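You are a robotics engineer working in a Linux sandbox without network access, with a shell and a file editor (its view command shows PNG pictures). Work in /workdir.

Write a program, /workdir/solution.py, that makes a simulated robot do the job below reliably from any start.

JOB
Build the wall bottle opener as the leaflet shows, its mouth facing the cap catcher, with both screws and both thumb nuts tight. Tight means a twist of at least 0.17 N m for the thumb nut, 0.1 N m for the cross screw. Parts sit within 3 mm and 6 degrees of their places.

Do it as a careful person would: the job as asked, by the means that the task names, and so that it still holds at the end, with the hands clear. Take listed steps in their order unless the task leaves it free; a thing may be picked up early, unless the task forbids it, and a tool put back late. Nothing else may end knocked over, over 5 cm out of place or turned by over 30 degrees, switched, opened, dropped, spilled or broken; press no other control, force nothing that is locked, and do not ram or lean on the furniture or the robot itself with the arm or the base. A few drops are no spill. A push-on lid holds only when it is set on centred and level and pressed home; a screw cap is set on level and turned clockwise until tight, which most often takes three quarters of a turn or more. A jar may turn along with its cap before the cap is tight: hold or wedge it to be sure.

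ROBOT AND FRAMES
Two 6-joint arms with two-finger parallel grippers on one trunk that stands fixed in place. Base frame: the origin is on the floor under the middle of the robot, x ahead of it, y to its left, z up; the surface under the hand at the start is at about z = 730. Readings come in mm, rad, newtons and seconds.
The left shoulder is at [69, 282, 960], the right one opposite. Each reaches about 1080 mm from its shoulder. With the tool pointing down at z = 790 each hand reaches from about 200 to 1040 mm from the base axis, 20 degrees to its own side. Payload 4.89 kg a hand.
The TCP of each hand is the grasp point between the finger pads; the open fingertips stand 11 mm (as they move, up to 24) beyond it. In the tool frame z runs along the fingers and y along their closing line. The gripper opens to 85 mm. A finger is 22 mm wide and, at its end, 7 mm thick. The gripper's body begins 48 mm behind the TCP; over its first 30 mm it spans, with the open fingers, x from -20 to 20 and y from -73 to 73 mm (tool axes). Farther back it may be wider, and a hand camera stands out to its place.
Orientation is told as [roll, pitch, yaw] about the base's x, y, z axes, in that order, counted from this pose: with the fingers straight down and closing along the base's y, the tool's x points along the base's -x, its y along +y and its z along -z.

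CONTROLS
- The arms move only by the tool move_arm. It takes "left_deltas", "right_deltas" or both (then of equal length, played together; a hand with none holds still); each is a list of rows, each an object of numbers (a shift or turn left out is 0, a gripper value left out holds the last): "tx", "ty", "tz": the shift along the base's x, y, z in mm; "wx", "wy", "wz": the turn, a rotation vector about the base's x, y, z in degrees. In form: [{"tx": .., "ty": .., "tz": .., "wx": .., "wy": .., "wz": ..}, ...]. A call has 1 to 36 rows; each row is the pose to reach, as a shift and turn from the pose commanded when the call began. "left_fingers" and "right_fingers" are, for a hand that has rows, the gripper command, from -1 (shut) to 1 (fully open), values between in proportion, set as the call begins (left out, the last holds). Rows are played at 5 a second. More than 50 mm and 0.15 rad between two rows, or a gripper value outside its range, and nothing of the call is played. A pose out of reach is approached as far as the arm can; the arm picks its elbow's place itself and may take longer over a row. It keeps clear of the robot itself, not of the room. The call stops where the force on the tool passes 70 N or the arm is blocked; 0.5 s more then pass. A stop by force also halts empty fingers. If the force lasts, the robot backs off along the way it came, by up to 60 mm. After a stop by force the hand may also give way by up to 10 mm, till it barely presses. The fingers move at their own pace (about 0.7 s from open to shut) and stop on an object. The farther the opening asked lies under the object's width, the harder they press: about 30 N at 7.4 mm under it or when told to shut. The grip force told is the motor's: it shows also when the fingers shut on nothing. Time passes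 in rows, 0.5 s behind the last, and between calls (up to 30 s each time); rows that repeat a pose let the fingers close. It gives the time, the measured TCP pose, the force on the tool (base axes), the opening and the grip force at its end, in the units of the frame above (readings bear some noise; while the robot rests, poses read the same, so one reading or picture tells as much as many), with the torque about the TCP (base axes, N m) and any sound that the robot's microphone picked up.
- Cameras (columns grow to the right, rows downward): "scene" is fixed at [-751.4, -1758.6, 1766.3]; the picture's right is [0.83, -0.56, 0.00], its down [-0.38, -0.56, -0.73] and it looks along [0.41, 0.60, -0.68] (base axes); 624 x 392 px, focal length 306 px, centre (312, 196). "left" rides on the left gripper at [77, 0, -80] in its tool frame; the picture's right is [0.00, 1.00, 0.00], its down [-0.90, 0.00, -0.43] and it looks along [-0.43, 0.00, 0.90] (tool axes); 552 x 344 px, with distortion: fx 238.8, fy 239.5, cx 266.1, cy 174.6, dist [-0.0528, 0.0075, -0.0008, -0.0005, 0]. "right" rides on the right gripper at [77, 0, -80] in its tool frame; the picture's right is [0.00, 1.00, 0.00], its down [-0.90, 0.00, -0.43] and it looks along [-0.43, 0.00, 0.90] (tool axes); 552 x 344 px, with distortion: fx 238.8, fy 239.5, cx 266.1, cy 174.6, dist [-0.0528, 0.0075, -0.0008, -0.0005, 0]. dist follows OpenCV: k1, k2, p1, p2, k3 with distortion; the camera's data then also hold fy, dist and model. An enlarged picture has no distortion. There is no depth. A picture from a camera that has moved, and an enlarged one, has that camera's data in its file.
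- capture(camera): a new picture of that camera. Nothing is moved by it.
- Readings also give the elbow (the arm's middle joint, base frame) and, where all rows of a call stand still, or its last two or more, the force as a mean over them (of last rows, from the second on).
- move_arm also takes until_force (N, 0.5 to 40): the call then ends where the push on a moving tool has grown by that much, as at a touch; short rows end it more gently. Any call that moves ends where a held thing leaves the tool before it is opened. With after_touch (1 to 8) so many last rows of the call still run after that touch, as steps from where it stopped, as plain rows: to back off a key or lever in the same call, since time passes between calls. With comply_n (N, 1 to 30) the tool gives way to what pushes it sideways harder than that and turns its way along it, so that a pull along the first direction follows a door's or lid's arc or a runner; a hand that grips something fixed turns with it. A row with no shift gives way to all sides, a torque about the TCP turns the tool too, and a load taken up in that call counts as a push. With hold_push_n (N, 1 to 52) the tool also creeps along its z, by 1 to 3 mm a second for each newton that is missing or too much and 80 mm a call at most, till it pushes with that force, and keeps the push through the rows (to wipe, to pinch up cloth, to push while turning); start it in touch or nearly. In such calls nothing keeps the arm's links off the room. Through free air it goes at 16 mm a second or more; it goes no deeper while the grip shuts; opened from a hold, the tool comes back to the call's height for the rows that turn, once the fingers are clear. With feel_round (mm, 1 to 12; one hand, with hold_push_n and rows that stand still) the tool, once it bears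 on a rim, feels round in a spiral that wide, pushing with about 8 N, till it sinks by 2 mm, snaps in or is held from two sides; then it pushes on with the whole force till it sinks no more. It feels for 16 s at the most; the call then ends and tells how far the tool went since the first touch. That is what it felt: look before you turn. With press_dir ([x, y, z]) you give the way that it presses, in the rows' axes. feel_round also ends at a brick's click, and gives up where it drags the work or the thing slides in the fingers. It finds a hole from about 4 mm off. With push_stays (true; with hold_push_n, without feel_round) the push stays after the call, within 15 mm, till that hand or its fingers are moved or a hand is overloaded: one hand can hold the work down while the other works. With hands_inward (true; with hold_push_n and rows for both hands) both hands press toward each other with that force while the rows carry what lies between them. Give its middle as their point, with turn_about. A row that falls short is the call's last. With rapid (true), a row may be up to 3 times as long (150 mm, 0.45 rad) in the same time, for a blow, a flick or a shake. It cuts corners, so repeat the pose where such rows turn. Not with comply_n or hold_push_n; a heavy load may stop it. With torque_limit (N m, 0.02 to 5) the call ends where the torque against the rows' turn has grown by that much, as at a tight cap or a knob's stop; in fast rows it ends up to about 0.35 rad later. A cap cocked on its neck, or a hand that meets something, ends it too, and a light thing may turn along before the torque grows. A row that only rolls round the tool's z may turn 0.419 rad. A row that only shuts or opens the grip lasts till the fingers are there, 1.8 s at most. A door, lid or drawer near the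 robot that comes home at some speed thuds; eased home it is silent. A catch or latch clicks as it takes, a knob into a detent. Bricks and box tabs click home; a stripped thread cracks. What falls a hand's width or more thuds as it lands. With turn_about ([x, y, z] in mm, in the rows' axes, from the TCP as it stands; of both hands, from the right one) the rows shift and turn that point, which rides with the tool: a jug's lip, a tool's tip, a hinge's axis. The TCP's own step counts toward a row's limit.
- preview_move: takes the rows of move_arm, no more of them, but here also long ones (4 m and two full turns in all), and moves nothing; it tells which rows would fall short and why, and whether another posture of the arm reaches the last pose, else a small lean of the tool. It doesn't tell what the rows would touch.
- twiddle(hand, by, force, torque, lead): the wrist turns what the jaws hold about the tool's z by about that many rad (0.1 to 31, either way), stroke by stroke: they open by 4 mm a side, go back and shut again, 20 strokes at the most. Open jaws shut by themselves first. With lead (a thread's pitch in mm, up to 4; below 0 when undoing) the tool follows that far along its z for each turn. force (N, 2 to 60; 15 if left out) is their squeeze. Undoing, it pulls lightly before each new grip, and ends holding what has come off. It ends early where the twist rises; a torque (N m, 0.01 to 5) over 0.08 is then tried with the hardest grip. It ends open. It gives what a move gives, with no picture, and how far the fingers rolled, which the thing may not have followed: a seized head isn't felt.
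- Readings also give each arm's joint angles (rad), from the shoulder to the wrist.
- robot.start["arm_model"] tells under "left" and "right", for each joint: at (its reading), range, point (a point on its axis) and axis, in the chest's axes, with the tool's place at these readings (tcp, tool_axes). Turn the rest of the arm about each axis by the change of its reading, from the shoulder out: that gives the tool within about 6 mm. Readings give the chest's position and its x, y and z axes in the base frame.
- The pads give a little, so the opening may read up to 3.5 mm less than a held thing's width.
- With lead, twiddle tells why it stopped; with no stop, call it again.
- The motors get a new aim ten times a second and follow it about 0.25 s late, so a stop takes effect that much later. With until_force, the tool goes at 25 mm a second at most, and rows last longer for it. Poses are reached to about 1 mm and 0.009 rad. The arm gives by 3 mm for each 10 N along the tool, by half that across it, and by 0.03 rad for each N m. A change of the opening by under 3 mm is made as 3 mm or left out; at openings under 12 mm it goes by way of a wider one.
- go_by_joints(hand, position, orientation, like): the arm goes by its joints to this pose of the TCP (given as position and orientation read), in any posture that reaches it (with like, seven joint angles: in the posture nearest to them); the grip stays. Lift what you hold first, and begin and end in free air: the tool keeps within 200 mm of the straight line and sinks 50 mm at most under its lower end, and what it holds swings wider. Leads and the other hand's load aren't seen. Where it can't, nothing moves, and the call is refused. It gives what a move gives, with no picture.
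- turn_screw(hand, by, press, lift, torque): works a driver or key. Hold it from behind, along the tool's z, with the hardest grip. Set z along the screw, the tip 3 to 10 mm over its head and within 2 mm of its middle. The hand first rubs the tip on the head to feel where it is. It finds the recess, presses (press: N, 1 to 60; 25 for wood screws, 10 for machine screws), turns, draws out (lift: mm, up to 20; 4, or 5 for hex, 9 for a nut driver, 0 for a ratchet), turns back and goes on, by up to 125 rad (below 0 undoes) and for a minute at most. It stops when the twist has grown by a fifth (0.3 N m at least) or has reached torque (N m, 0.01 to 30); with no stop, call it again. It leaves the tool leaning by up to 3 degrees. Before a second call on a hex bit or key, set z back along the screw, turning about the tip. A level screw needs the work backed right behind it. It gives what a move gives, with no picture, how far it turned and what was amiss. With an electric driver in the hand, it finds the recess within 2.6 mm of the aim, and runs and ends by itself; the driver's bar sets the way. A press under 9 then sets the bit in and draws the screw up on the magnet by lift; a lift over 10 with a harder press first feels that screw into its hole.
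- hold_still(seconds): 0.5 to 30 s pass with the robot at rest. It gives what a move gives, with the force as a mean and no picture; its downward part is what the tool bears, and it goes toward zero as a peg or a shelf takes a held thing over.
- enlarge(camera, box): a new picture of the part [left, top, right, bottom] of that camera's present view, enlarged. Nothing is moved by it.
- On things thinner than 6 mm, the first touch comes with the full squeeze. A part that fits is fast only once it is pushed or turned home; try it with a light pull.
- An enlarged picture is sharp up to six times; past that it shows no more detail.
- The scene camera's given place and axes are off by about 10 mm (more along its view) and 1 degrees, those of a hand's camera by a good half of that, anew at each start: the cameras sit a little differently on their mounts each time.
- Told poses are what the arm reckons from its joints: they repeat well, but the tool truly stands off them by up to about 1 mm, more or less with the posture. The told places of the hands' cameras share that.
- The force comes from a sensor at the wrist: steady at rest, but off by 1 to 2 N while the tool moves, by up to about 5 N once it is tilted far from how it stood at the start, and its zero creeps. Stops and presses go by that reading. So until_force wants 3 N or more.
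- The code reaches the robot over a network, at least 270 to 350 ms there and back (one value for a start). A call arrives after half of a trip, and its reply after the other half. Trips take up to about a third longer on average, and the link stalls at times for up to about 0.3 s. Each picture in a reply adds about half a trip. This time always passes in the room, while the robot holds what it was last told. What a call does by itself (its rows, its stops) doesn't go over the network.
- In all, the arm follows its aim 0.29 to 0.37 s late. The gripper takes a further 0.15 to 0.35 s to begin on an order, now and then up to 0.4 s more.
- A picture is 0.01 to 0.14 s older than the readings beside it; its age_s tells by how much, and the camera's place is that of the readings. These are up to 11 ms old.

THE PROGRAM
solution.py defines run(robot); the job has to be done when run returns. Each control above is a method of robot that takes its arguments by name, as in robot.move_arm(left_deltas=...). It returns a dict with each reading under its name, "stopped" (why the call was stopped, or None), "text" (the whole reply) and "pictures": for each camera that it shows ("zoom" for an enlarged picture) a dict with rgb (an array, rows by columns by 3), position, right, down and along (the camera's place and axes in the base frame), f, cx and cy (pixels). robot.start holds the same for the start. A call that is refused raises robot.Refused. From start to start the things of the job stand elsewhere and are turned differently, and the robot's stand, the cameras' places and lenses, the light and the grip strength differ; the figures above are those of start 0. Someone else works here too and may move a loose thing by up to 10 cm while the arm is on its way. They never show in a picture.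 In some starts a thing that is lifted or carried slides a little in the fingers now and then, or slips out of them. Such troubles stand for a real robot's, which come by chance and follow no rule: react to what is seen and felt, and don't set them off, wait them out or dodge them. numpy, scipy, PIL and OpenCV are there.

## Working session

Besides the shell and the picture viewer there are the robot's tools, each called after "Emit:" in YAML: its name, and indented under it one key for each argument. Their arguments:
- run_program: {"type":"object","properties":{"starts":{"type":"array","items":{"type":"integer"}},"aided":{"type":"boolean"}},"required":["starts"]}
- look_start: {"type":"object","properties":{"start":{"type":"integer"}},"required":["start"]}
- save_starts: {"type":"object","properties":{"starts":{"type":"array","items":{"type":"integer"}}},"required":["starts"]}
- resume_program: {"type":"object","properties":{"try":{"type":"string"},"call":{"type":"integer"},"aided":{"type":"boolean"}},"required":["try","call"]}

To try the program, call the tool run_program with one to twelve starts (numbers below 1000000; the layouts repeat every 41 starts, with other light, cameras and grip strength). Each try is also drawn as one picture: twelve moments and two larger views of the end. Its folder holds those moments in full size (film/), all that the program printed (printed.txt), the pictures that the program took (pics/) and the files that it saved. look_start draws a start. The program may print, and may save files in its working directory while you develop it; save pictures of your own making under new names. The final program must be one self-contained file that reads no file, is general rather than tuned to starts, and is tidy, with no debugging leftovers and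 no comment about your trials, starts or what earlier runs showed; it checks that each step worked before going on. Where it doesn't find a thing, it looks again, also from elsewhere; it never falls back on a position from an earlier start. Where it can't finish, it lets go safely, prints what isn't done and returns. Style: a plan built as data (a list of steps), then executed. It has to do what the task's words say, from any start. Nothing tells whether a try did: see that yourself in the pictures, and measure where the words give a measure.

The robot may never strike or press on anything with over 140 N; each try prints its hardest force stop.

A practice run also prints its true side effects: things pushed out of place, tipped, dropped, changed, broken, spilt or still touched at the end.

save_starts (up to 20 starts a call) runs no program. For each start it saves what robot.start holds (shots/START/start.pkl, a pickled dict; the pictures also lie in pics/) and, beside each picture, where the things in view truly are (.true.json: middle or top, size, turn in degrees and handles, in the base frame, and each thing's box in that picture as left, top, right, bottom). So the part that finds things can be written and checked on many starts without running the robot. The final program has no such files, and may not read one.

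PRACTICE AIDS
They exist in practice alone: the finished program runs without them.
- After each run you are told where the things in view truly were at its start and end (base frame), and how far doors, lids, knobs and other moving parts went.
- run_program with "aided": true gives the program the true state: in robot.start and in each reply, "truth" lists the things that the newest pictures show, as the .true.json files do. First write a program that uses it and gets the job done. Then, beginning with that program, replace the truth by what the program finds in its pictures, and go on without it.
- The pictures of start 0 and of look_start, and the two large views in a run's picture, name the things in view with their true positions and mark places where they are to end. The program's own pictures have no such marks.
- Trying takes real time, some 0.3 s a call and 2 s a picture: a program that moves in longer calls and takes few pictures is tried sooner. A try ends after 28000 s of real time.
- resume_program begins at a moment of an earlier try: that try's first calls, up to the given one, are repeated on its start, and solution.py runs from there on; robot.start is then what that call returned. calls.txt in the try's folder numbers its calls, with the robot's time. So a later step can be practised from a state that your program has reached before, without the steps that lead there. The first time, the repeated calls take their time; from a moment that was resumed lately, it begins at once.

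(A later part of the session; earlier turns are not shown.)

```bash
cd /workdir && wc -l src/*.py
```

```text
   100 src/a_core.py
   164 src/b_arm.py
   338 src/c_view.py
   293 src/d_parts.py
   177 src/e_plan.py
   119 src/f_find.py
   595 src/g_bench.py
   450 src/h_jobs.py
    75 src/i_run.py
  2311 total
```

```bash
cd /workdir && cat src/g_bench.py
```

```text
# ---------------------------------------------------------------------------------------------------------------------
# The bench: where things are, and how the hands move over them, look at them, take them and put them down
# ---------------------------------------------------------------------------------------------------------------------

WORK_AREA = vec(380, -540), vec(1180, 540)
OVERVIEW = [(540, 380, 0), (720, 380, 0), (840, 380, 14), (820, 130, 14), (720, 130, 0), (540, 130, 0)]
MEETING = vec(580, 0, 940)


@dataclass
class Load:
    thing: Thing
    grip: Grip
    held: np.ndarray


def level(T):
    """The same pose of a turned thing, spun about its axis till its y is level."""
    axis = T[:3, 2]
    y = unit(np.cross(Z, axis)) if abs(axis[2]) < 0.9999 else unit(np.cross(axis, X))
    return pose(T[:3, 3], np.column_stack([np.cross(y, axis), y, axis]))


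def spun(kind, T, angle):
    """A pose turned about the vertical through the thing's middle."""
    middle = apply(T, kind.middle)
    return pose(middle, turn(Z * angle)) @ pose(-middle) @ T


def nearest_twin(kind, T, goal):
    """The pose that is the same as the goal for this kind and takes the least turn from a pose."""
    if kind.turned:
        return pose(goal[:3, 3], swing(T[:3, 2], goal[:3, 2]) @ T[:3, :3])
    return min((goal @ twin for twin in kind.twins), key=lambda twin: gap(twin, T)[1])


def sits_at(kind, T, goal):
    """Whether a thing is seen to be where it belongs: each corner of it, or the middle and the axis of a turned one."""
    goal, points = nearest_twin(kind, T, goal), [kind.middle] if kind.turned else kind.corners
    off = apply(T, points) - apply(goal, points)
    return np.linalg.norm(off[:, :2], axis=1).max() < 3 and np.abs(off[:, 2]).max() < 3.4 and gap(T, goal)[1] < 20


def slips(axis, *amounts):
    """Nudges along one of the six ways to move, each amount in both directions."""
    return [np.eye(6)[axis] * amount * sign for amount in amounts for sign in (1, -1)]


class Bench:
    def __init__(self, robot):
        self.robot = robot
        self.hands = left, right = Hand(robot, "left"), Hand(robot, "right")
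        left.mate, right.mate = right, left
        self.things, self.shunned, self.surveyed = [], [], False

    def all(self, kind):
        return [thing for thing in self.things if thing.kind is kind]

    @property
    def board(self):
        return self.all(BOARD)[0]

    def fitted(self, kind, place):
        return next((t for t in self.all(kind) if t.place is not None and np.allclose(t.place[:2, 3], place[:2, 3])), None)

    def holder(self, kind):
        return next((hand for hand in self.hands if hand.load and hand.load.thing.kind is kind), None)

    def update(self):
        """What is fitted goes with the board, and what is held with its hand."""
        for thing in self.things:
            if thing.place is not None:
                thing.pose = self.board.pose @ thing.place
        for hand in self.hands:
            if hand.load:
                hand.load.thing.pose = hand.pose @ hand.load.held

    def standing(self, *without):
        """What is known to stand on the table."""
        self.update()
        without += tuple(hand.load.thing for hand in self.hands if hand.load)
        return [thing for thing in self.things if thing not in without and not thing.lost
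                and not (thing.place is not None and self.board in without)]

    def relief(self, *without):
        return Relief(self.standing(*without))

    # Moving about

    def lift_for(self, hand, poses, relief, opening, cruise=36.0):
        """How much higher than each pose the hand and its load have to be to pass over everything that is known, and at
        a cruising height over the table."""
        poses = np.array(poses)
        spans = sorted((hand.opening, hand.opening if opening is None else opening))
        room = relief.room(hand, poses, *spans, margin=8) - 12
        lowest = poses[:, 2, 3] + 24 * poses[:, 2, 2] - 11
        if hand.load:
            points = carried(poses @ hand.load.held, hand.load.thing.kind.skin)
            room = np.minimum(room, relief.above(points, 8) - 12)
            lowest = np.minimum(lowest, points[..., 2].min(1))
        return -np.minimum(room, lowest - TABLE - cruise)

    def travel(self, hand, goal, opening=None):
        """Goes to a pose while the other hand waits aside. A pose that is not reached is shunned from then on."""
        self.park(hand.mate)
        self.shunned.append(goal)
        self.cross(hand, goal, opening)
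        self.shunned.pop()

    def park(self, hand):
        rest = pose((400, 600 * hand.sign, 1000), tool_axes())
        if gap(hand.aim, rest)[0] > 10:
            self.cross(hand, rest)

    def cross(self, hand, goal, opening=None):
        """Goes up, across and down to a pose, if need be by way of a point nearer to the shoulder."""
        relief, start = self.relief(), hand.aim
        middle = (start[:3, 3] + goal[:3, 3]) / 2
        toward_base = unit((hand.base - middle) * vec(1, 1, 0))
        detours = [middle + toward_base * distance + Z * 40 for distance in (0, 100, 200, -100)]
        for via in [[]] + [[pose(p, tool_axes(hand.heading(p)))] for p in detours]:
            stages = [start] + via + [goal]
            line = np.array([start] + [T for a, b in zip(stages, stages[1:]) for T in hand.between(a, b, 9, 2)])
            away = np.min([np.linalg.norm(line[:, :2, 3] - end[:2, 3], axis=1) for end in (start, goal)], axis=0)
            lift = self.lift_for(hand, line, relief, opening, np.clip(away - 10, 36, 100))
            floor = ndimage.maximum_filter1d((line[:, 2, 3] + lift) * (lift > 0), 9)
            floor = np.minimum(np.maximum.accumulate(floor), np.maximum.accumulate(floor[::-1])[::-1])
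            line = shifted(line, np.outer(np.maximum(floor - line[:, 2, 3], 0), Z))
            if hand.reaches(line, -3).all():
                break
        else:
            raise Setback(f"the {hand.side} hand has no way there")
        corners = [line[0], *line[4:-1:4], line[-1]]
        across = [T for a, b in zip(corners, corners[1:]) for T in hand.between(a, b, 48, 8.2)]
        rise = hand.between(start, line[0], 20) + [line[0]] if gap(start, line[0])[0] > 1 else []
        sink = [line[-1]] * 2 + hand.between(line[-1], goal, 20) if gap(goal, line[-1])[0] > 1 else []
        if rise and opening is not None:
            hand.follow(rise)
            rise = []
        hand.follow(rise + across + sink, opening)

    # Looking

    def fit(self, thing, views, slack, reaches=(5, 3, 2, 1, 0.7), start=None, about=None, sweeps=(), enough=0.85,
            shape=None, **options):
        """Fits a thing to pictures, leaving out what other things hide; the board counts with the parts on it. The slack counts about the base's axes through
        the thing's middle, unless a frame is given. Till the fit is good enough, each sweep tries the best so far anew
        with each of its nudges."""
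        self.update()
        start = thing.pose if start is None else start
        middle, parts = apply(start, thing.kind.middle), []
        if thing.kind is BOARD:
            parts = [other for other in self.things if other.place is not None and not other.kind.turned]
            shape = Assembly([(BOARD, pose())] + [(part.kind, part.place) for part in parts])
        near = [other for other in self.things if other not in (thing, *parts) and other.kind is not LEAFLET and not other.lost
                and np.linalg.norm(other.middle - middle) < other.kind.radius + thing.kind.radius + 80]
        for view in views:
            view.screens = [(T, [box]) for other in near for T, box in other.boxes]
            view.screens += [(hand.pose, finger_boxes(hand.opening, 3)) for hand in self.hands
                             if hand.load and hand.load.thing is thing and hand is not view.hand]
        about, shape = pose(middle) if about is None else about, shape or thing.kind.shape
        best = fit(views, shape, start, slack, reaches, about, **options)
        for sweep in sweeps:
            for change in sweep:
                if best.support < enough:
                    other = fit(views, shape, nudge(about, change) @ inv(about) @ start, slack, reaches, about)
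                    best = other if other.support > best.support + 0.02 and other.count > 0.7 * best.count else best
            start = best.pose
        DEV.fit(thing, views, start, best)  # DEV
        return best

    def align(self, views):
        """Shifts each picture's camera till the board lies right in it, so that the pictures agree on what is near it."""
        for view in views:
            seen = self.fit(self.board, [view], (1.5, 1.5, 1.5, 0.1, 0.1, 0.2), (3, 2, 1, 0.7, 0.5))
            if seen.support > 0.6 and seen.count > 60:
                view.frame = self.board.pose @ inv(seen.pose) @ view.frame

    def overview(self):
        """Pictures of the whole table."""
        views = []
        for hand in (hand for hand in self.hands if not hand.load):
            for x, y, lean in OVERVIEW:
                self.travel(hand, pose((x, y * hand.sign, 1060), tool_axes(0, lean)), MAX_OPENING)
                views.append(hand.look())
            if hand.table_colour is None:
                near = [views[-6], views[-5], views[-2], views[-1]]
                hand.table_colour = np.median([view.colours[::4, ::4] for view in near], axis=(0, 1, 2))
        return views

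    def vantages(self, hand, point, span, relief):
        """Tool poses from which the camera sees a point, the best first."""
        heading, found = hand.heading(point), []
        for yaw, lean, offset, extra in itertools.product(range(-135, 136, 45), (0, 15, 30, 42), (25, -20), (0, 45, 100)):
            R = tool_axes(heading + yaw, lean, heading)
            T = pose(point - R @ vec(offset, 0, 65 + 0.35 * span + extra), R)
            found.append((lean / 20 + abs(yaw) / 150 + extra / 40 + (offset < 0) / 2 + 2 * failures(T, self.shunned), T))
        poses = np.array([T for _, T in sorted(found, key=lambda pair: pair[0])])
        poses = poses[hand.reaches(poses, 5)]
        poses = poses[relief.room(hand, poses, 85, 85, margin=8) > 12]
        return sorted(poses, key=lambda T: not relief.shows(point, apply(T, CAMERA_MOUNT[:3, 3])))

    def watch(self, hand, point):
        """Has the other hand's camera see a point from the side, as square as it can to how this hand's camera sees it."""
        watcher, relief, options = hand.mate, self.relief(), []
        seen_along = heading_of(point - apply(hand.pose, CAMERA_MOUNT[:3, 3]))
        for aside, distance, lean in itertools.product(range(-16, 81, 16), (400, 470, 330), (25, 12, 38)):
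            heading = heading_of(point - watcher.base) - watcher.sign * aside
            R = tool_axes(heading, lean, heading)
            T = pose(point - R @ apply(CAMERA_MOUNT, Z * distance), R)
            apart = np.linalg.norm(apply(T, -Z * WRIST_TO_TCP) - apply(hand.pose, -Z * WRIST_TO_TCP))
            if apart > 260 and watcher.reaches(T, 10) and relief.room(watcher, T[None], 85, 85, margin=8)[0] > 12:
                options.append(((wrap(heading - seen_along - 90, 180) / 30) ** 2 + abs(lean - 25) / 13 + abs(distance - 400) / 100
                                + 2 * failures(T, self.shunned), T))
        if not options:
            raise Setback(f"the {watcher.side} hand cannot watch the other")
        _, T = min(options, key=lambda option: option[0])
        if gap(T, watcher.aim)[0] > 40:
            self.shunned.append(T)
            self.cross(watcher, T, MAX_OPENING)
            self.shunned.pop()
        self.check_grip(hand)

    def look_at(self, point, span, thing=None):
        """Two pictures, from two sides, of a place or of a thing that is thought to be there."""
        relief = self.relief(thing)
        point = np.r_[point[:2], max(point[2], relief.at(point) + 2)]
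        for hand in sorted((hand for hand in self.hands if not hand.load), key=lambda h: np.linalg.norm(point - h.base)):
            poses = self.vantages(hand, point, span, relief)
            sights = [apply(T, CAMERA_MOUNT[:3, 3]) - point for T in poses]
            if len(poses) > 1:
                views = []
                for T in (next((T for T, s in zip(poses, sights) if angle_between(s, sights[0]) > 34), poses[-1]), poses[0]):
                    self.travel(hand, T, MAX_OPENING)
                    views.append(hand.look(point, span))
                return views
        return []

    def sightings(self, thing, views, area=WORK_AREA):
        """Rough poses at which pictures from afar seem to show a thing, the likeliest first."""
        known = self.standing(thing)
        return [guesses for guesses in Search(thing.kind, views, known).guesses(Relief(known), *area, loose=False)
                if guesses[0].fill > 0.1]

    def spot(self, thing, views):
        """Finds roughly where a thing lies in pictures of the whole table, or else counts it as lost."""
        sightings = self.sightings(thing, views)
        if sightings:
            guesses = [guess for guess in sightings[0] if guess.area >= 0.75 * sightings[0][0].area]
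            guesses = [guess for guess in guesses if guess.rest == min(other.rest for other in guesses)]
            fits = [self.fit(thing, guess.views, (8, 8, 0, 0, 0, 6), (8, 5, 3, 2, 1.5, 1), guess.pose) for guess in guesses]
            best, guess = max(zip(fits, guesses), key=lambda pair: pair[0].support + pair[1].area / guesses[0].area)
            thing.pose = guess.pose if thing.kind is SCREW else best.pose
        thing.lost = not sightings

    def whereabouts(self, thing):
        """Where a thing may be: where it was, round about there, or anywhere on the table."""
        kind, last = thing.kind, thing.middle
        if not thing.lost:
            yield thing.pose
        thing.lost, reach = True, 200 + kind.radius
        views = self.look_at(np.r_[last[:2], TABLE], 300 + kind.radius)
        yield from (guesses[0].pose for guesses in self.sightings(thing, views, (last[:2] - reach, last[:2] + reach))[:3])
        yield from (guesses[0].pose for guesses in self.sightings(thing, self.overview())[:6])

    def inspect(self, thing, hints=()):
        """Finds just how a loose thing lies. Hints are further poses in which it may be."""
        tried, best = [], (0, None)
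        for T in self.whereabouts(thing):
            middle = apply(T, thing.kind.middle)
            if sum(np.linalg.norm(middle - p) < 8 for p in tried) < 2:
                tried.append(middle)
                best = max(best, self.recognise(thing, T, hints), key=lambda result: result[0])
                if best[0] > 0.47:
                    break
        if best[0] < 0.35:
            raise Setback(f"the {thing.kind.name} is not to be found")
        thing.pose, thing.lost = level(best[1]) if thing.kind.turned else best[1], False

    def recognise(self, thing, rough, hints):
< truncated lines 283-340 >
...  T @ flat(x, y, TABLE - T[2, 3], yaw / 3 + 180 * (first and attempt % 4 == 1)),
                            lens_slack=(6, 6, 9, 0.7, 0.7, 0.7))
            if seen.support > support:
                support, T, lens_error = seen.support, seen.pose, inv(views[0].tool @ CAMERA_MOUNT) @ views[0].frame
            if support > 0.9:
                break
        offset = Z * (T[2, 3] - TABLE) if first else T[:3, 3] - board.pose[:3, 3]
        DEV.log("lens", hand.side, support, attempt + 1, lens_error[:3, 3], rotvec_of(lens_error[:3, :3]), offset)  # DEV
        if support < 0.8 or np.linalg.norm(offset) > 6:
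            raise Setback("the board is not where it was seen")
        hand.lens_error, hand.offset = lens_error, hand.offset + offset
        hand.pose, hand.aim, board.pose = shifted(hand.pose, -offset), shifted(hand.aim, -offset), shifted(T, -offset)

    # Taking and putting down

    def free_spots(self, kind, count=2):
        """Places on the table that both hands reach and that have the most room round them."""
        room = cv2.distanceTransform((self.relief().heights <= TABLE).astype(np.uint8), cv2.DIST_L2, 3)
        spots = [(room[tuple((vec(x, y) - MAP_CORNER).astype(int))], vec(x, y))
                 for x in range(500, 801, 20) for y in range(-340, 341, 20)]
        chosen = []
        for _, p in sorted(spots, key=lambda s: 0.1 * np.linalg.norm(s[1] - (600, 0)) - min(s[0], kind.radius + 100)):
            if len(chosen) < count and all(np.linalg.norm(p - q) > 160 for q in chosen):
                chosen.append(p)
        return chosen

    def stops(self, kind):
        """Poses in which a thing can be let go on the table, each with the pose in which it then lies."""
        stops = []
        for spot in self.free_spots(kind):
            for tilt, rest in [(rest, rest) for rest in kind.rests] + [(tilt, kind.rests[0]) for tilt in kind.topples]:
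                for heading in [0] if kind.spins(tilt) else range(0, 360, 45):
                    T = kind.lying(turn(Z * heading) @ turn(tilt), *spot)
                    stops.append((T, T if tilt is rest else kind.lying(turn(Z * heading) @ turn(rest), *spot)))
        relief = self.relief()
        return [stop for stop in stops if relief.at(apply(stop[0], kind.skin), 8).max() <= TABLE] or stops

    def take(self, hand, thing, grip, tool):
        """Picks a thing up with the tool at this pose, after a last look at it from just above."""
        kind, relief, way = thing.kind, self.relief(thing), way_in(tool)
        heights = np.arange(25, 200, 3)
        height = heights[np.argmax(self.lift_for(hand, shifted(tool, -np.outer(heights, way)), self.relief(), MAX_OPENING) <= 0)]
        self.shunned.append(tool)
        self.travel(hand, shifted(tool, -way * height), MAX_OPENING)
        seen = self.fit(thing, [hand.look(thing.middle, 2 * kind.radius + 16)], (3, 3, 0.2, 0, 0, 5), (4, 2.5, 1.5, 1, 0.6))
        DEV.seen("last look", thing, seen)  # DEV
        if seen.count > 15 and seen.support < 0.3 or np.linalg.norm(apply(seen.pose, kind.middle) - thing.middle) > 5:
            raise Setback(f"the {kind.name} is not where it was seen")
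        change = shifted(seen.pose, Z * (thing.pose[2, 3] - seen.pose[2, 3])) @ inv(thing.pose)
        thing.pose, tool = change @ thing.pose, change @ tool
        opening = next((grip.width + spare for spare in (14, 10)
                        if relief.room(hand, tool[None], grip.width, grip.width + spare, margin=3)[0] > 0), grip.width + 6)
        above = shifted(tool, -way * height)
        hand.follow(hand.between(hand.aim, above) + [above] * 3, opening)
        empty = hand.force
        hand.settle(shifted(tool, -way * (height - 10)))
        if hand.feel(way * (way @ (tool[:3, 3] - hand.pose[:3, 3])), force=5, step=5):
            if way @ (tool[:3, 3] - hand.pose[:3, 3]) > 3:
                raise Setback(f"the fingers met something above the {kind.name}")
            hand.move(shifted(hand.aim, -way))
        self.grasp(hand, thing, grip)
        thing.home = thing.pose if thing.home is None else thing.home
        foot = hand.aim
        hand.follow([shifted(foot, Z * h) for h in (2, 4, 6, 6, 6, 6)])
        DEV.log("weight", kind.name, empty - hand.force)  # DEV
        if (empty - hand.force)[2] > kind.weight + 2.8:
            hand.move(foot, step=2)
            self.let_go(hand)
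            raise Setback(f"the {kind.name} is caught on something")
        self.shunned.pop()
        hand.move(shifted(foot, Z * 25), step=10)
        self.check_load(hand)

    def grasp(self, hand, thing, grip):
        """Shuts the fingers, which centre the thing between them."""
        before = hand.opening
        hand.fingers(0)
        DEV.log("grasp", thing.kind.name, hand.side, "opening", hand.opening, "of", grip.width, "force", hand.force)  # DEV
        if abs(hand.opening + 0.5 - grip.width) > min(3.2, grip.width / 3):
            hand.fingers(before)
            raise Setback(f"the fingers missed the {thing.kind.name}")
        held = inv(hand.pose) @ thing.pose
        ideal = min((inv(twin @ grip.tool) for twin in thing.kind.twins), key=lambda T: gap(T, held)[1])
        pinched = apply(inv(ideal), vec(0, 0, fingertip(grip.width) - 6))
        R = swing(held[:3, :3] @ ideal[1, :3], Y) @ held[:3, :3]
        hand.load = Load(thing, grip, pose(apply(held, pinched) * vec(1, 0, 1) - R @ pinched, R))
        thing.place = None

    def check_grip(self, hand):
        """Makes sure that the hand still has its load."""
        if hand.opening < 2:
            hand.lose()
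        if hand.opening < hand.load.grip.width - 5 and hand.load.grip not in DRIVER_BUTT:
            raise Setback(f"the {hand.load.thing.kind.name} has twisted in the fingers")
        self.update()

    def check_load(self, hand):
        """Finds how the load sits in the fingers, where it may have slid or turned."""
        self.check_grip(hand)
        load, kind, pads = hand.load, hand.load.thing.kind, hand.pads
        views = [hand.look(load.thing.middle, 2 * kind.radius + 10)]
        seen = self.fit(load.thing, views, (0.5, 0.5, 0.3, 0.5, 1, 0.5), (1, 0.7, 0.5, 0.5), about=pads)
        slides, turns = kind.radius * vec(0.05, 0.1, 0.17, 0.25, 0.35, 0.47), (4, 8, 13, 19, 26, 34)
        sweeps = [slips(4, *turns) + slips(0, *slides) + slips(2, *slides[:4]),
                  slips(4, *turns[:3]) + slips(0, *slides[:3]) + slips(2, *slides[:3])]
        slid = self.fit(load.thing, views, (2, 0.5, 2, 0.7, 4, 0.7), (3, 2, 1.5, 1, 0.6, 0.5), about=pads, enough=0.8,
                        sweeps=sweeps * (seen.support < (0.6 if kind.turned else 0.8)))
        if slid.support > seen.support + (0.18 if kind.turned else 0.1) and slid.count > 0.7 * seen.count:
            seen = slid
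        before = load.held  # DEV
        load.held = inv(hand.pose) @ seen.pose
        DEV.loaded(hand, seen, before)  # DEV
        self.update()

    def face(self, hand, poses, hardness=1.0):
        """Chooses the pose to which the load is best brought in its present grip, and the way round; None if there is none."""
        load, relief = hand.load, self.relief()
        grip = Grip(inv(load.held), load.grip.width, 0, True)
        options = [(*holds(relief, hand, T, load.thing.kind, [grip], hardness, -2, self.shunned), T) for T in poses]
        costs, tools, T = min(options, key=lambda option: option[0][0])
        if np.isinf(costs[0]):
            return None
        load.held = inv(tools[0]) @ T
        return T

    def let_go(self, hand, spare=8.0):
        load, hand.load = hand.load, None
        load.thing.pose = hand.pose @ load.held
        hand.fingers(load.grip.width + spare)
        hand.move(shifted(hand.aim, -35 * way_in(hand.aim)), step=12)

    def lay(self, hand, wanted=None):
        """Puts the load down on the table: at the pose that is wanted if it can, or else wherever it can."""
        kind = hand.load.thing.kind
        T = None if wanted is None else self.face(hand, [wanted])
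        T = self.face(hand, [T for T, _ in self.stops(kind)]) if T is None else T
        if T is None:
            T = kind.lying(tool_axes(hand.heading(MEETING)) @ hand.load.held[:3, :3], *self.free_spots(kind)[0])
        self.travel(hand, shifted(T @ inv(hand.load.held), Z * 24))
        hand.feel(-Z * 29, force=3.5, step=4)
        self.let_go(hand)

    def shove(self, thing, anchors, distance, hands=None):
        """Draws a thing nearer, by one of some points on it, with the fingertips behind it."""
        reliefs = self.relief(), self.relief(thing)
        (cost, start, shift), hand = min(((rake(*reliefs, hand, thing, anchor, distance), hand) for anchor in anchors
                                          for hand in hands or self.hands), key=lambda option: option[0][0])
        if np.isinf(cost):
            raise Setback(f"there is no way to take the {thing.kind.name}")
        DEV.log("shove", thing.kind.name, hand.side, cost, start[:3, 3], shift)  # DEV
        thing.home = thing.pose if thing.home is None else thing.home
        self.travel(hand, shifted(start, Z * 40), 0)
        if hand.feel(-Z * 40, force=4, step=5):
            hand.move(shifted(hand.aim, Z * 1.5))
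        hand.feel(shift, force=14, step=5)
        thing.pose = shifted(thing.pose, (hand.pose[:3, 3] - start[:3, 3] - 5 * unit(shift)) * vec(1, 1, 0))
        hand.move(shifted(hand.aim, -4 * unit(shift)))
        hand.move(shifted(hand.aim, Z * 40), step=12)

    def fetch(self, thing, finish, goals=()):
        """Takes a thing up in a grip that suits its job, laying it down on the way if need be, and tells with which hand.
        Finish gives the job's costs for a relief. If the thing turns out to be at one of the goals, it is left there."""
        kind = thing.kind
        for _ in range(7):
            self.inspect(thing, goals)
            if any(sits_at(kind, thing.pose, goal) for goal in goals):
                return None
            relief, stops = self.relief(thing), self.stops(kind)
            leg = next_leg(relief, self.hands, thing, finish(relief), stops, self.shunned)
            blocker = self.blocker(thing, leg is None)
            DEV.leg(thing, leg, blocker)  # DEV
            if blocker:
                self.move_aside(blocker)
            elif leg is None:
                axis = np.eye(3)[np.ptp(kind.corners, axis=0).argmax()]
                self.shove(thing, apply(thing.pose, kind.middle + np.outer((0, -0.7, 0.7), axis) * kind.radius), 40)
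            else:
                self.take(leg.hand, thing, leg.grip, leg.tool)
                if leg.stop is None:
                    return leg.hand
                self.lay(leg.hand, leg.stop)
        raise Setback(f"the {kind.name} would not come into a good grip")

    def blocker(self, thing, stuck):
        """A loose part that lies on a thing or, if the hands are stuck, one that keeps them from it."""
        top = Relief([thing])
        loose = [other for other in self.standing(thing) if other.kind.grips and other.place is None]
        for other in loose:
            if other.middle[2] > top.at(other.middle) > TABLE + 1:
                return other
        for other in loose if stuck else ():
            if (np.linalg.norm(other.middle - thing.middle) < other.kind.radius + thing.kind.radius + 60 and self.can_take(other)
                    and self.can_take(thing, other) and not self.can_take(thing)):
                return other
        return None

    def can_take(self, thing, *without):
        return np.isfinite(hold_costs(self.relief(thing, *without), self.hands, thing.pose, thing.kind)[0]).any()

    def move_aside(self, thing):
        spot = thing.kind.lying(turn(thing.kind.rests[0]), *self.free_spots(thing.kind)[0])
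        self.lay(self.fetch(thing, lambda relief: hold_costs(relief, self.hands, spot, thing.kind)[0]), spot)

    def hold_out(self, giver, grips):
        """Holds a load out to the other hand, which looks at it from the side. Tells in which of some grips that hand is to
        take it, and the pose of its tool in the load's frame."""
        taker, load = giver.mate, giver.load
        thing, lengthwise = load.thing, 2 if load.grip in DRIVER_BUTT else 0
        for _ in range(3):
            options = []
            for grip, on_thing in ((grip, twin @ grip.tool) for grip in grips for twin in thing.kind.twins):
                facing = load.held @ on_thing
                down, across = unit(Z + facing[:3, 2]), unit(facing[:3, 2] - Z)
                R = np.column_stack([giver.sign * Y, -Z, -giver.sign * X]) @ np.array([across, down, np.cross(across, down)])
                giving = pose(MEETING, R)
                taking = giving @ facing
                if giver.reaches(giving) and taker.reaches(taking) and abs(facing[2, 2]) < 0.35:
                    options.append((max(abs(giver.roll(giving)), abs(taker.roll(taking))), giving, grip, on_thing))
            if not options:
                break
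            _, giving, grip, on_thing = min(options, key=lambda option: option[0])
            self.travel(giver, giving)
            self.watch(giver, apply(giving @ load.held, thing.kind.middle))
            seen = self.fit(thing, [taker.look(thing.middle, 2 * thing.kind.radius + 20)], (2, 1.5, 2, 0.7, 3, 0.7),
                            about=giver.pads, enough=0.6,
                            sweeps=[slips(4, 3, 6), slips(lengthwise, 5, 10, 15), slips(4, *range(4, 50, 4))])
            DEV.seen("side look", thing, seen)  # DEV
            if seen.support < 0.3:
                break
            swung, load.held = gap(seen.pose, thing.pose)[1], inv(giver.pose) @ seen.pose
            if swung < 15:
                self.update()
                return grip, on_thing
        raise Setback(f"the hands cannot pass the {thing.kind.name}")

    def hand_over(self, giver, grips):
        """Passes a load in mid air to the other hand, in one of some grips, with the hands leaning toward each other."""
        taker, thing, back = giver.mate, giver.load.thing, pose(-Z * 85)
        grip, on_thing = self.hold_out(giver, grips)
        self.cross(taker, thing.pose @ on_thing @ back, MAX_OPENING)
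        try:
            taker.move(thing.pose @ on_thing @ pose(-Z * 20), step=15)
            view = taker.look(thing.middle, 1.5 * thing.kind.radius)
            seen = self.fit(thing, [view], (1, 1, 0.3, 0.2, 0.2, 0.2), (4, 3, 2, 1, 0.7), about=taker.pose @ pose(Z * 35))
            DEV.seen("hand-over", thing, seen)  # DEV
            taking = (seen.pose if seen.support > 0.3 else thing.pose) @ on_thing
            taker.move(taking, grip.width + 20, step=6)
            thing.pose = taking @ inv(on_thing)
            self.grasp(taker, thing, grip)
            giver.load = None
        finally:
            idle = taker if giver.load else giver
            idle.fingers(MAX_OPENING)
            idle.move(idle.aim @ back, step=20)
            self.park(idle)
        return taker
```

```bash
cd /workdir && sed -n 280,342p src/g_bench.py
```

```text
        thing.pose, thing.lost = level(best[1]) if thing.kind.turned else best[1], False

    def recognise(self, thing, rough, hints):
        """Looks closely at a thing that is thought to lie at a rough pose: how well it shows there, and in which pose."""
        kind, middle = thing.kind, apply(rough, thing.kind.middle)
        views = self.look_at(middle, 2 * kind.radius + 40, thing)
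        if not views:
            return 0, rough
        known = self.standing(thing)
        for other in known:
            if other.place is None and np.linalg.norm(other.middle - middle) < other.kind.radius + kind.radius + 25:
                seen = self.fit(other, views, (1.5, 1.5, 0, 0, 0, 1), (3, 2, 1, 0.7))
                other.pose = seen.pose if seen.support > 0.5 and seen.count > 30 else other.pose
                if other is self.board:
                    self.align(views)
        search, relief, reach = Search(kind, views, self.standing(thing)), Relief(known), kind.radius + 15
        guesses = sum(search.guesses(relief, middle[:2] - reach, middle[:2] + reach, loose=kind is not BOARD)[:2], [])
        most = max([guess.area for guess in guesses] + [0.2 * kind.radius ** 2])
        guesses = [guess for guess in guesses if guess.area > 0.6 * most]
        starts = [(T, True) for T in (rough, *hints) if np.linalg.norm(apply(T, kind.middle) - middle) < reach]
        for resting, count in ((True, 9), (False, 3)):
            starts += [(guess.pose, resting) for guess in guesses if (guess.rest is not None) == resting][:count]
        reaches = np.clip(kind.radius / 5, 2.5, 6) * vec(1, 0.7, 0.45, 0.3, 0.2) + 0.15

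        def judge(start, resting, sweeps=()):
            slack = (4, 4, 0.5, 0, 0, 15) if resting else (4, 4, 4, 10, 10, 15)
            seen = self.fit(thing, views, slack, reaches, start, flat(*apply(start, kind.middle), yaw_of(start)), sweeps)
            T = shifted(seen.pose, Z * resting * (start[2, 3] - seen.pose[2, 3]))
            area, fill = search.cover(T, views)
            sunk = T[2, 3] + kind.lowest(T[:3, :3]) < TABLE - 2.5
            floats = relief.above(apply(T, kind.skin), 1) > 2.5
            merit = seen.support + 0.5 * min(area / most, 1.2) + 0.07 * resting - sunk - 0.3 * floats
            return merit, seen.support, fill, T, resting

        found = [judge(*start) for start in starts]
        *_, T, resting = max(found, key=lambda entry: entry[0])
        sweeps = [slips(0, *reaches[0] * np.arange(1, 2 + kind.radius // 45)), slips(1, reaches[0])]
        found += [judge(spun(kind, T, 180), resting), judge(T, resting, sweeps)]
        _, support, fill, T, _ = max(found, key=lambda entry: entry[0])
        DEV.recognised(self, thing, views, found, starts)  # DEV
        return support * (fill > 0.1 or support > 0.7), T

    def calibrate(self, hand, first):
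        """Finds how the camera sits on its hand, from pictures of the board from several sides, and how far the hand
        stands off from the table's height or from where the first hand has seen the board."""
        board = self.board
        middle = board.middle * vec(1, 1, 0) + Z * (TABLE + 150)
        while not hand.reaches(pose(middle + Z * 90, tool_axes(hand.heading(middle))), 10):
            middle += 10 * unit((hand.base - middle) * vec(1, 1, 0))
        heading, views = hand.heading(middle), []
        for lift, yaw, lean in ((90, 0, 0), (0, -110, 0), (0, 0, 22), (0, 110, 0)):
            T = pose(middle + Z * lift - 2 * lean * along(heading), tool_axes(heading + yaw, lean, heading))
            self.travel(hand, T, MAX_OPENING)
            views.append(hand.look(apply(board.pose, Z * BOARD_TOP), 270))
        support, T, lens_error = 0, board.pose, pose()
        for attempt in range(60):
            x, y, yaw, *shift = DICE.normal(0, 5 * (attempt > 1), 6)
            for view in views:
                view.frame = view.tool @ CAMERA_MOUNT @ pose(lens_error[:3, 3] / 2 + shift)
            seen = self.fit(board, views, (6, 6, 1.5, 0, 0, 5), (10, 8, 6, 4, 3, 2, 2, 1.5, 1, 0.7, 0.7),
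                            T @ flat(x, y, TABLE - T[2, 3], yaw / 3 + 180 * (first and attempt % 4 == 1)),
                            lens_slack=(6, 6, 9, 0.7, 0.7, 0.7))
            if seen.support > support:
```

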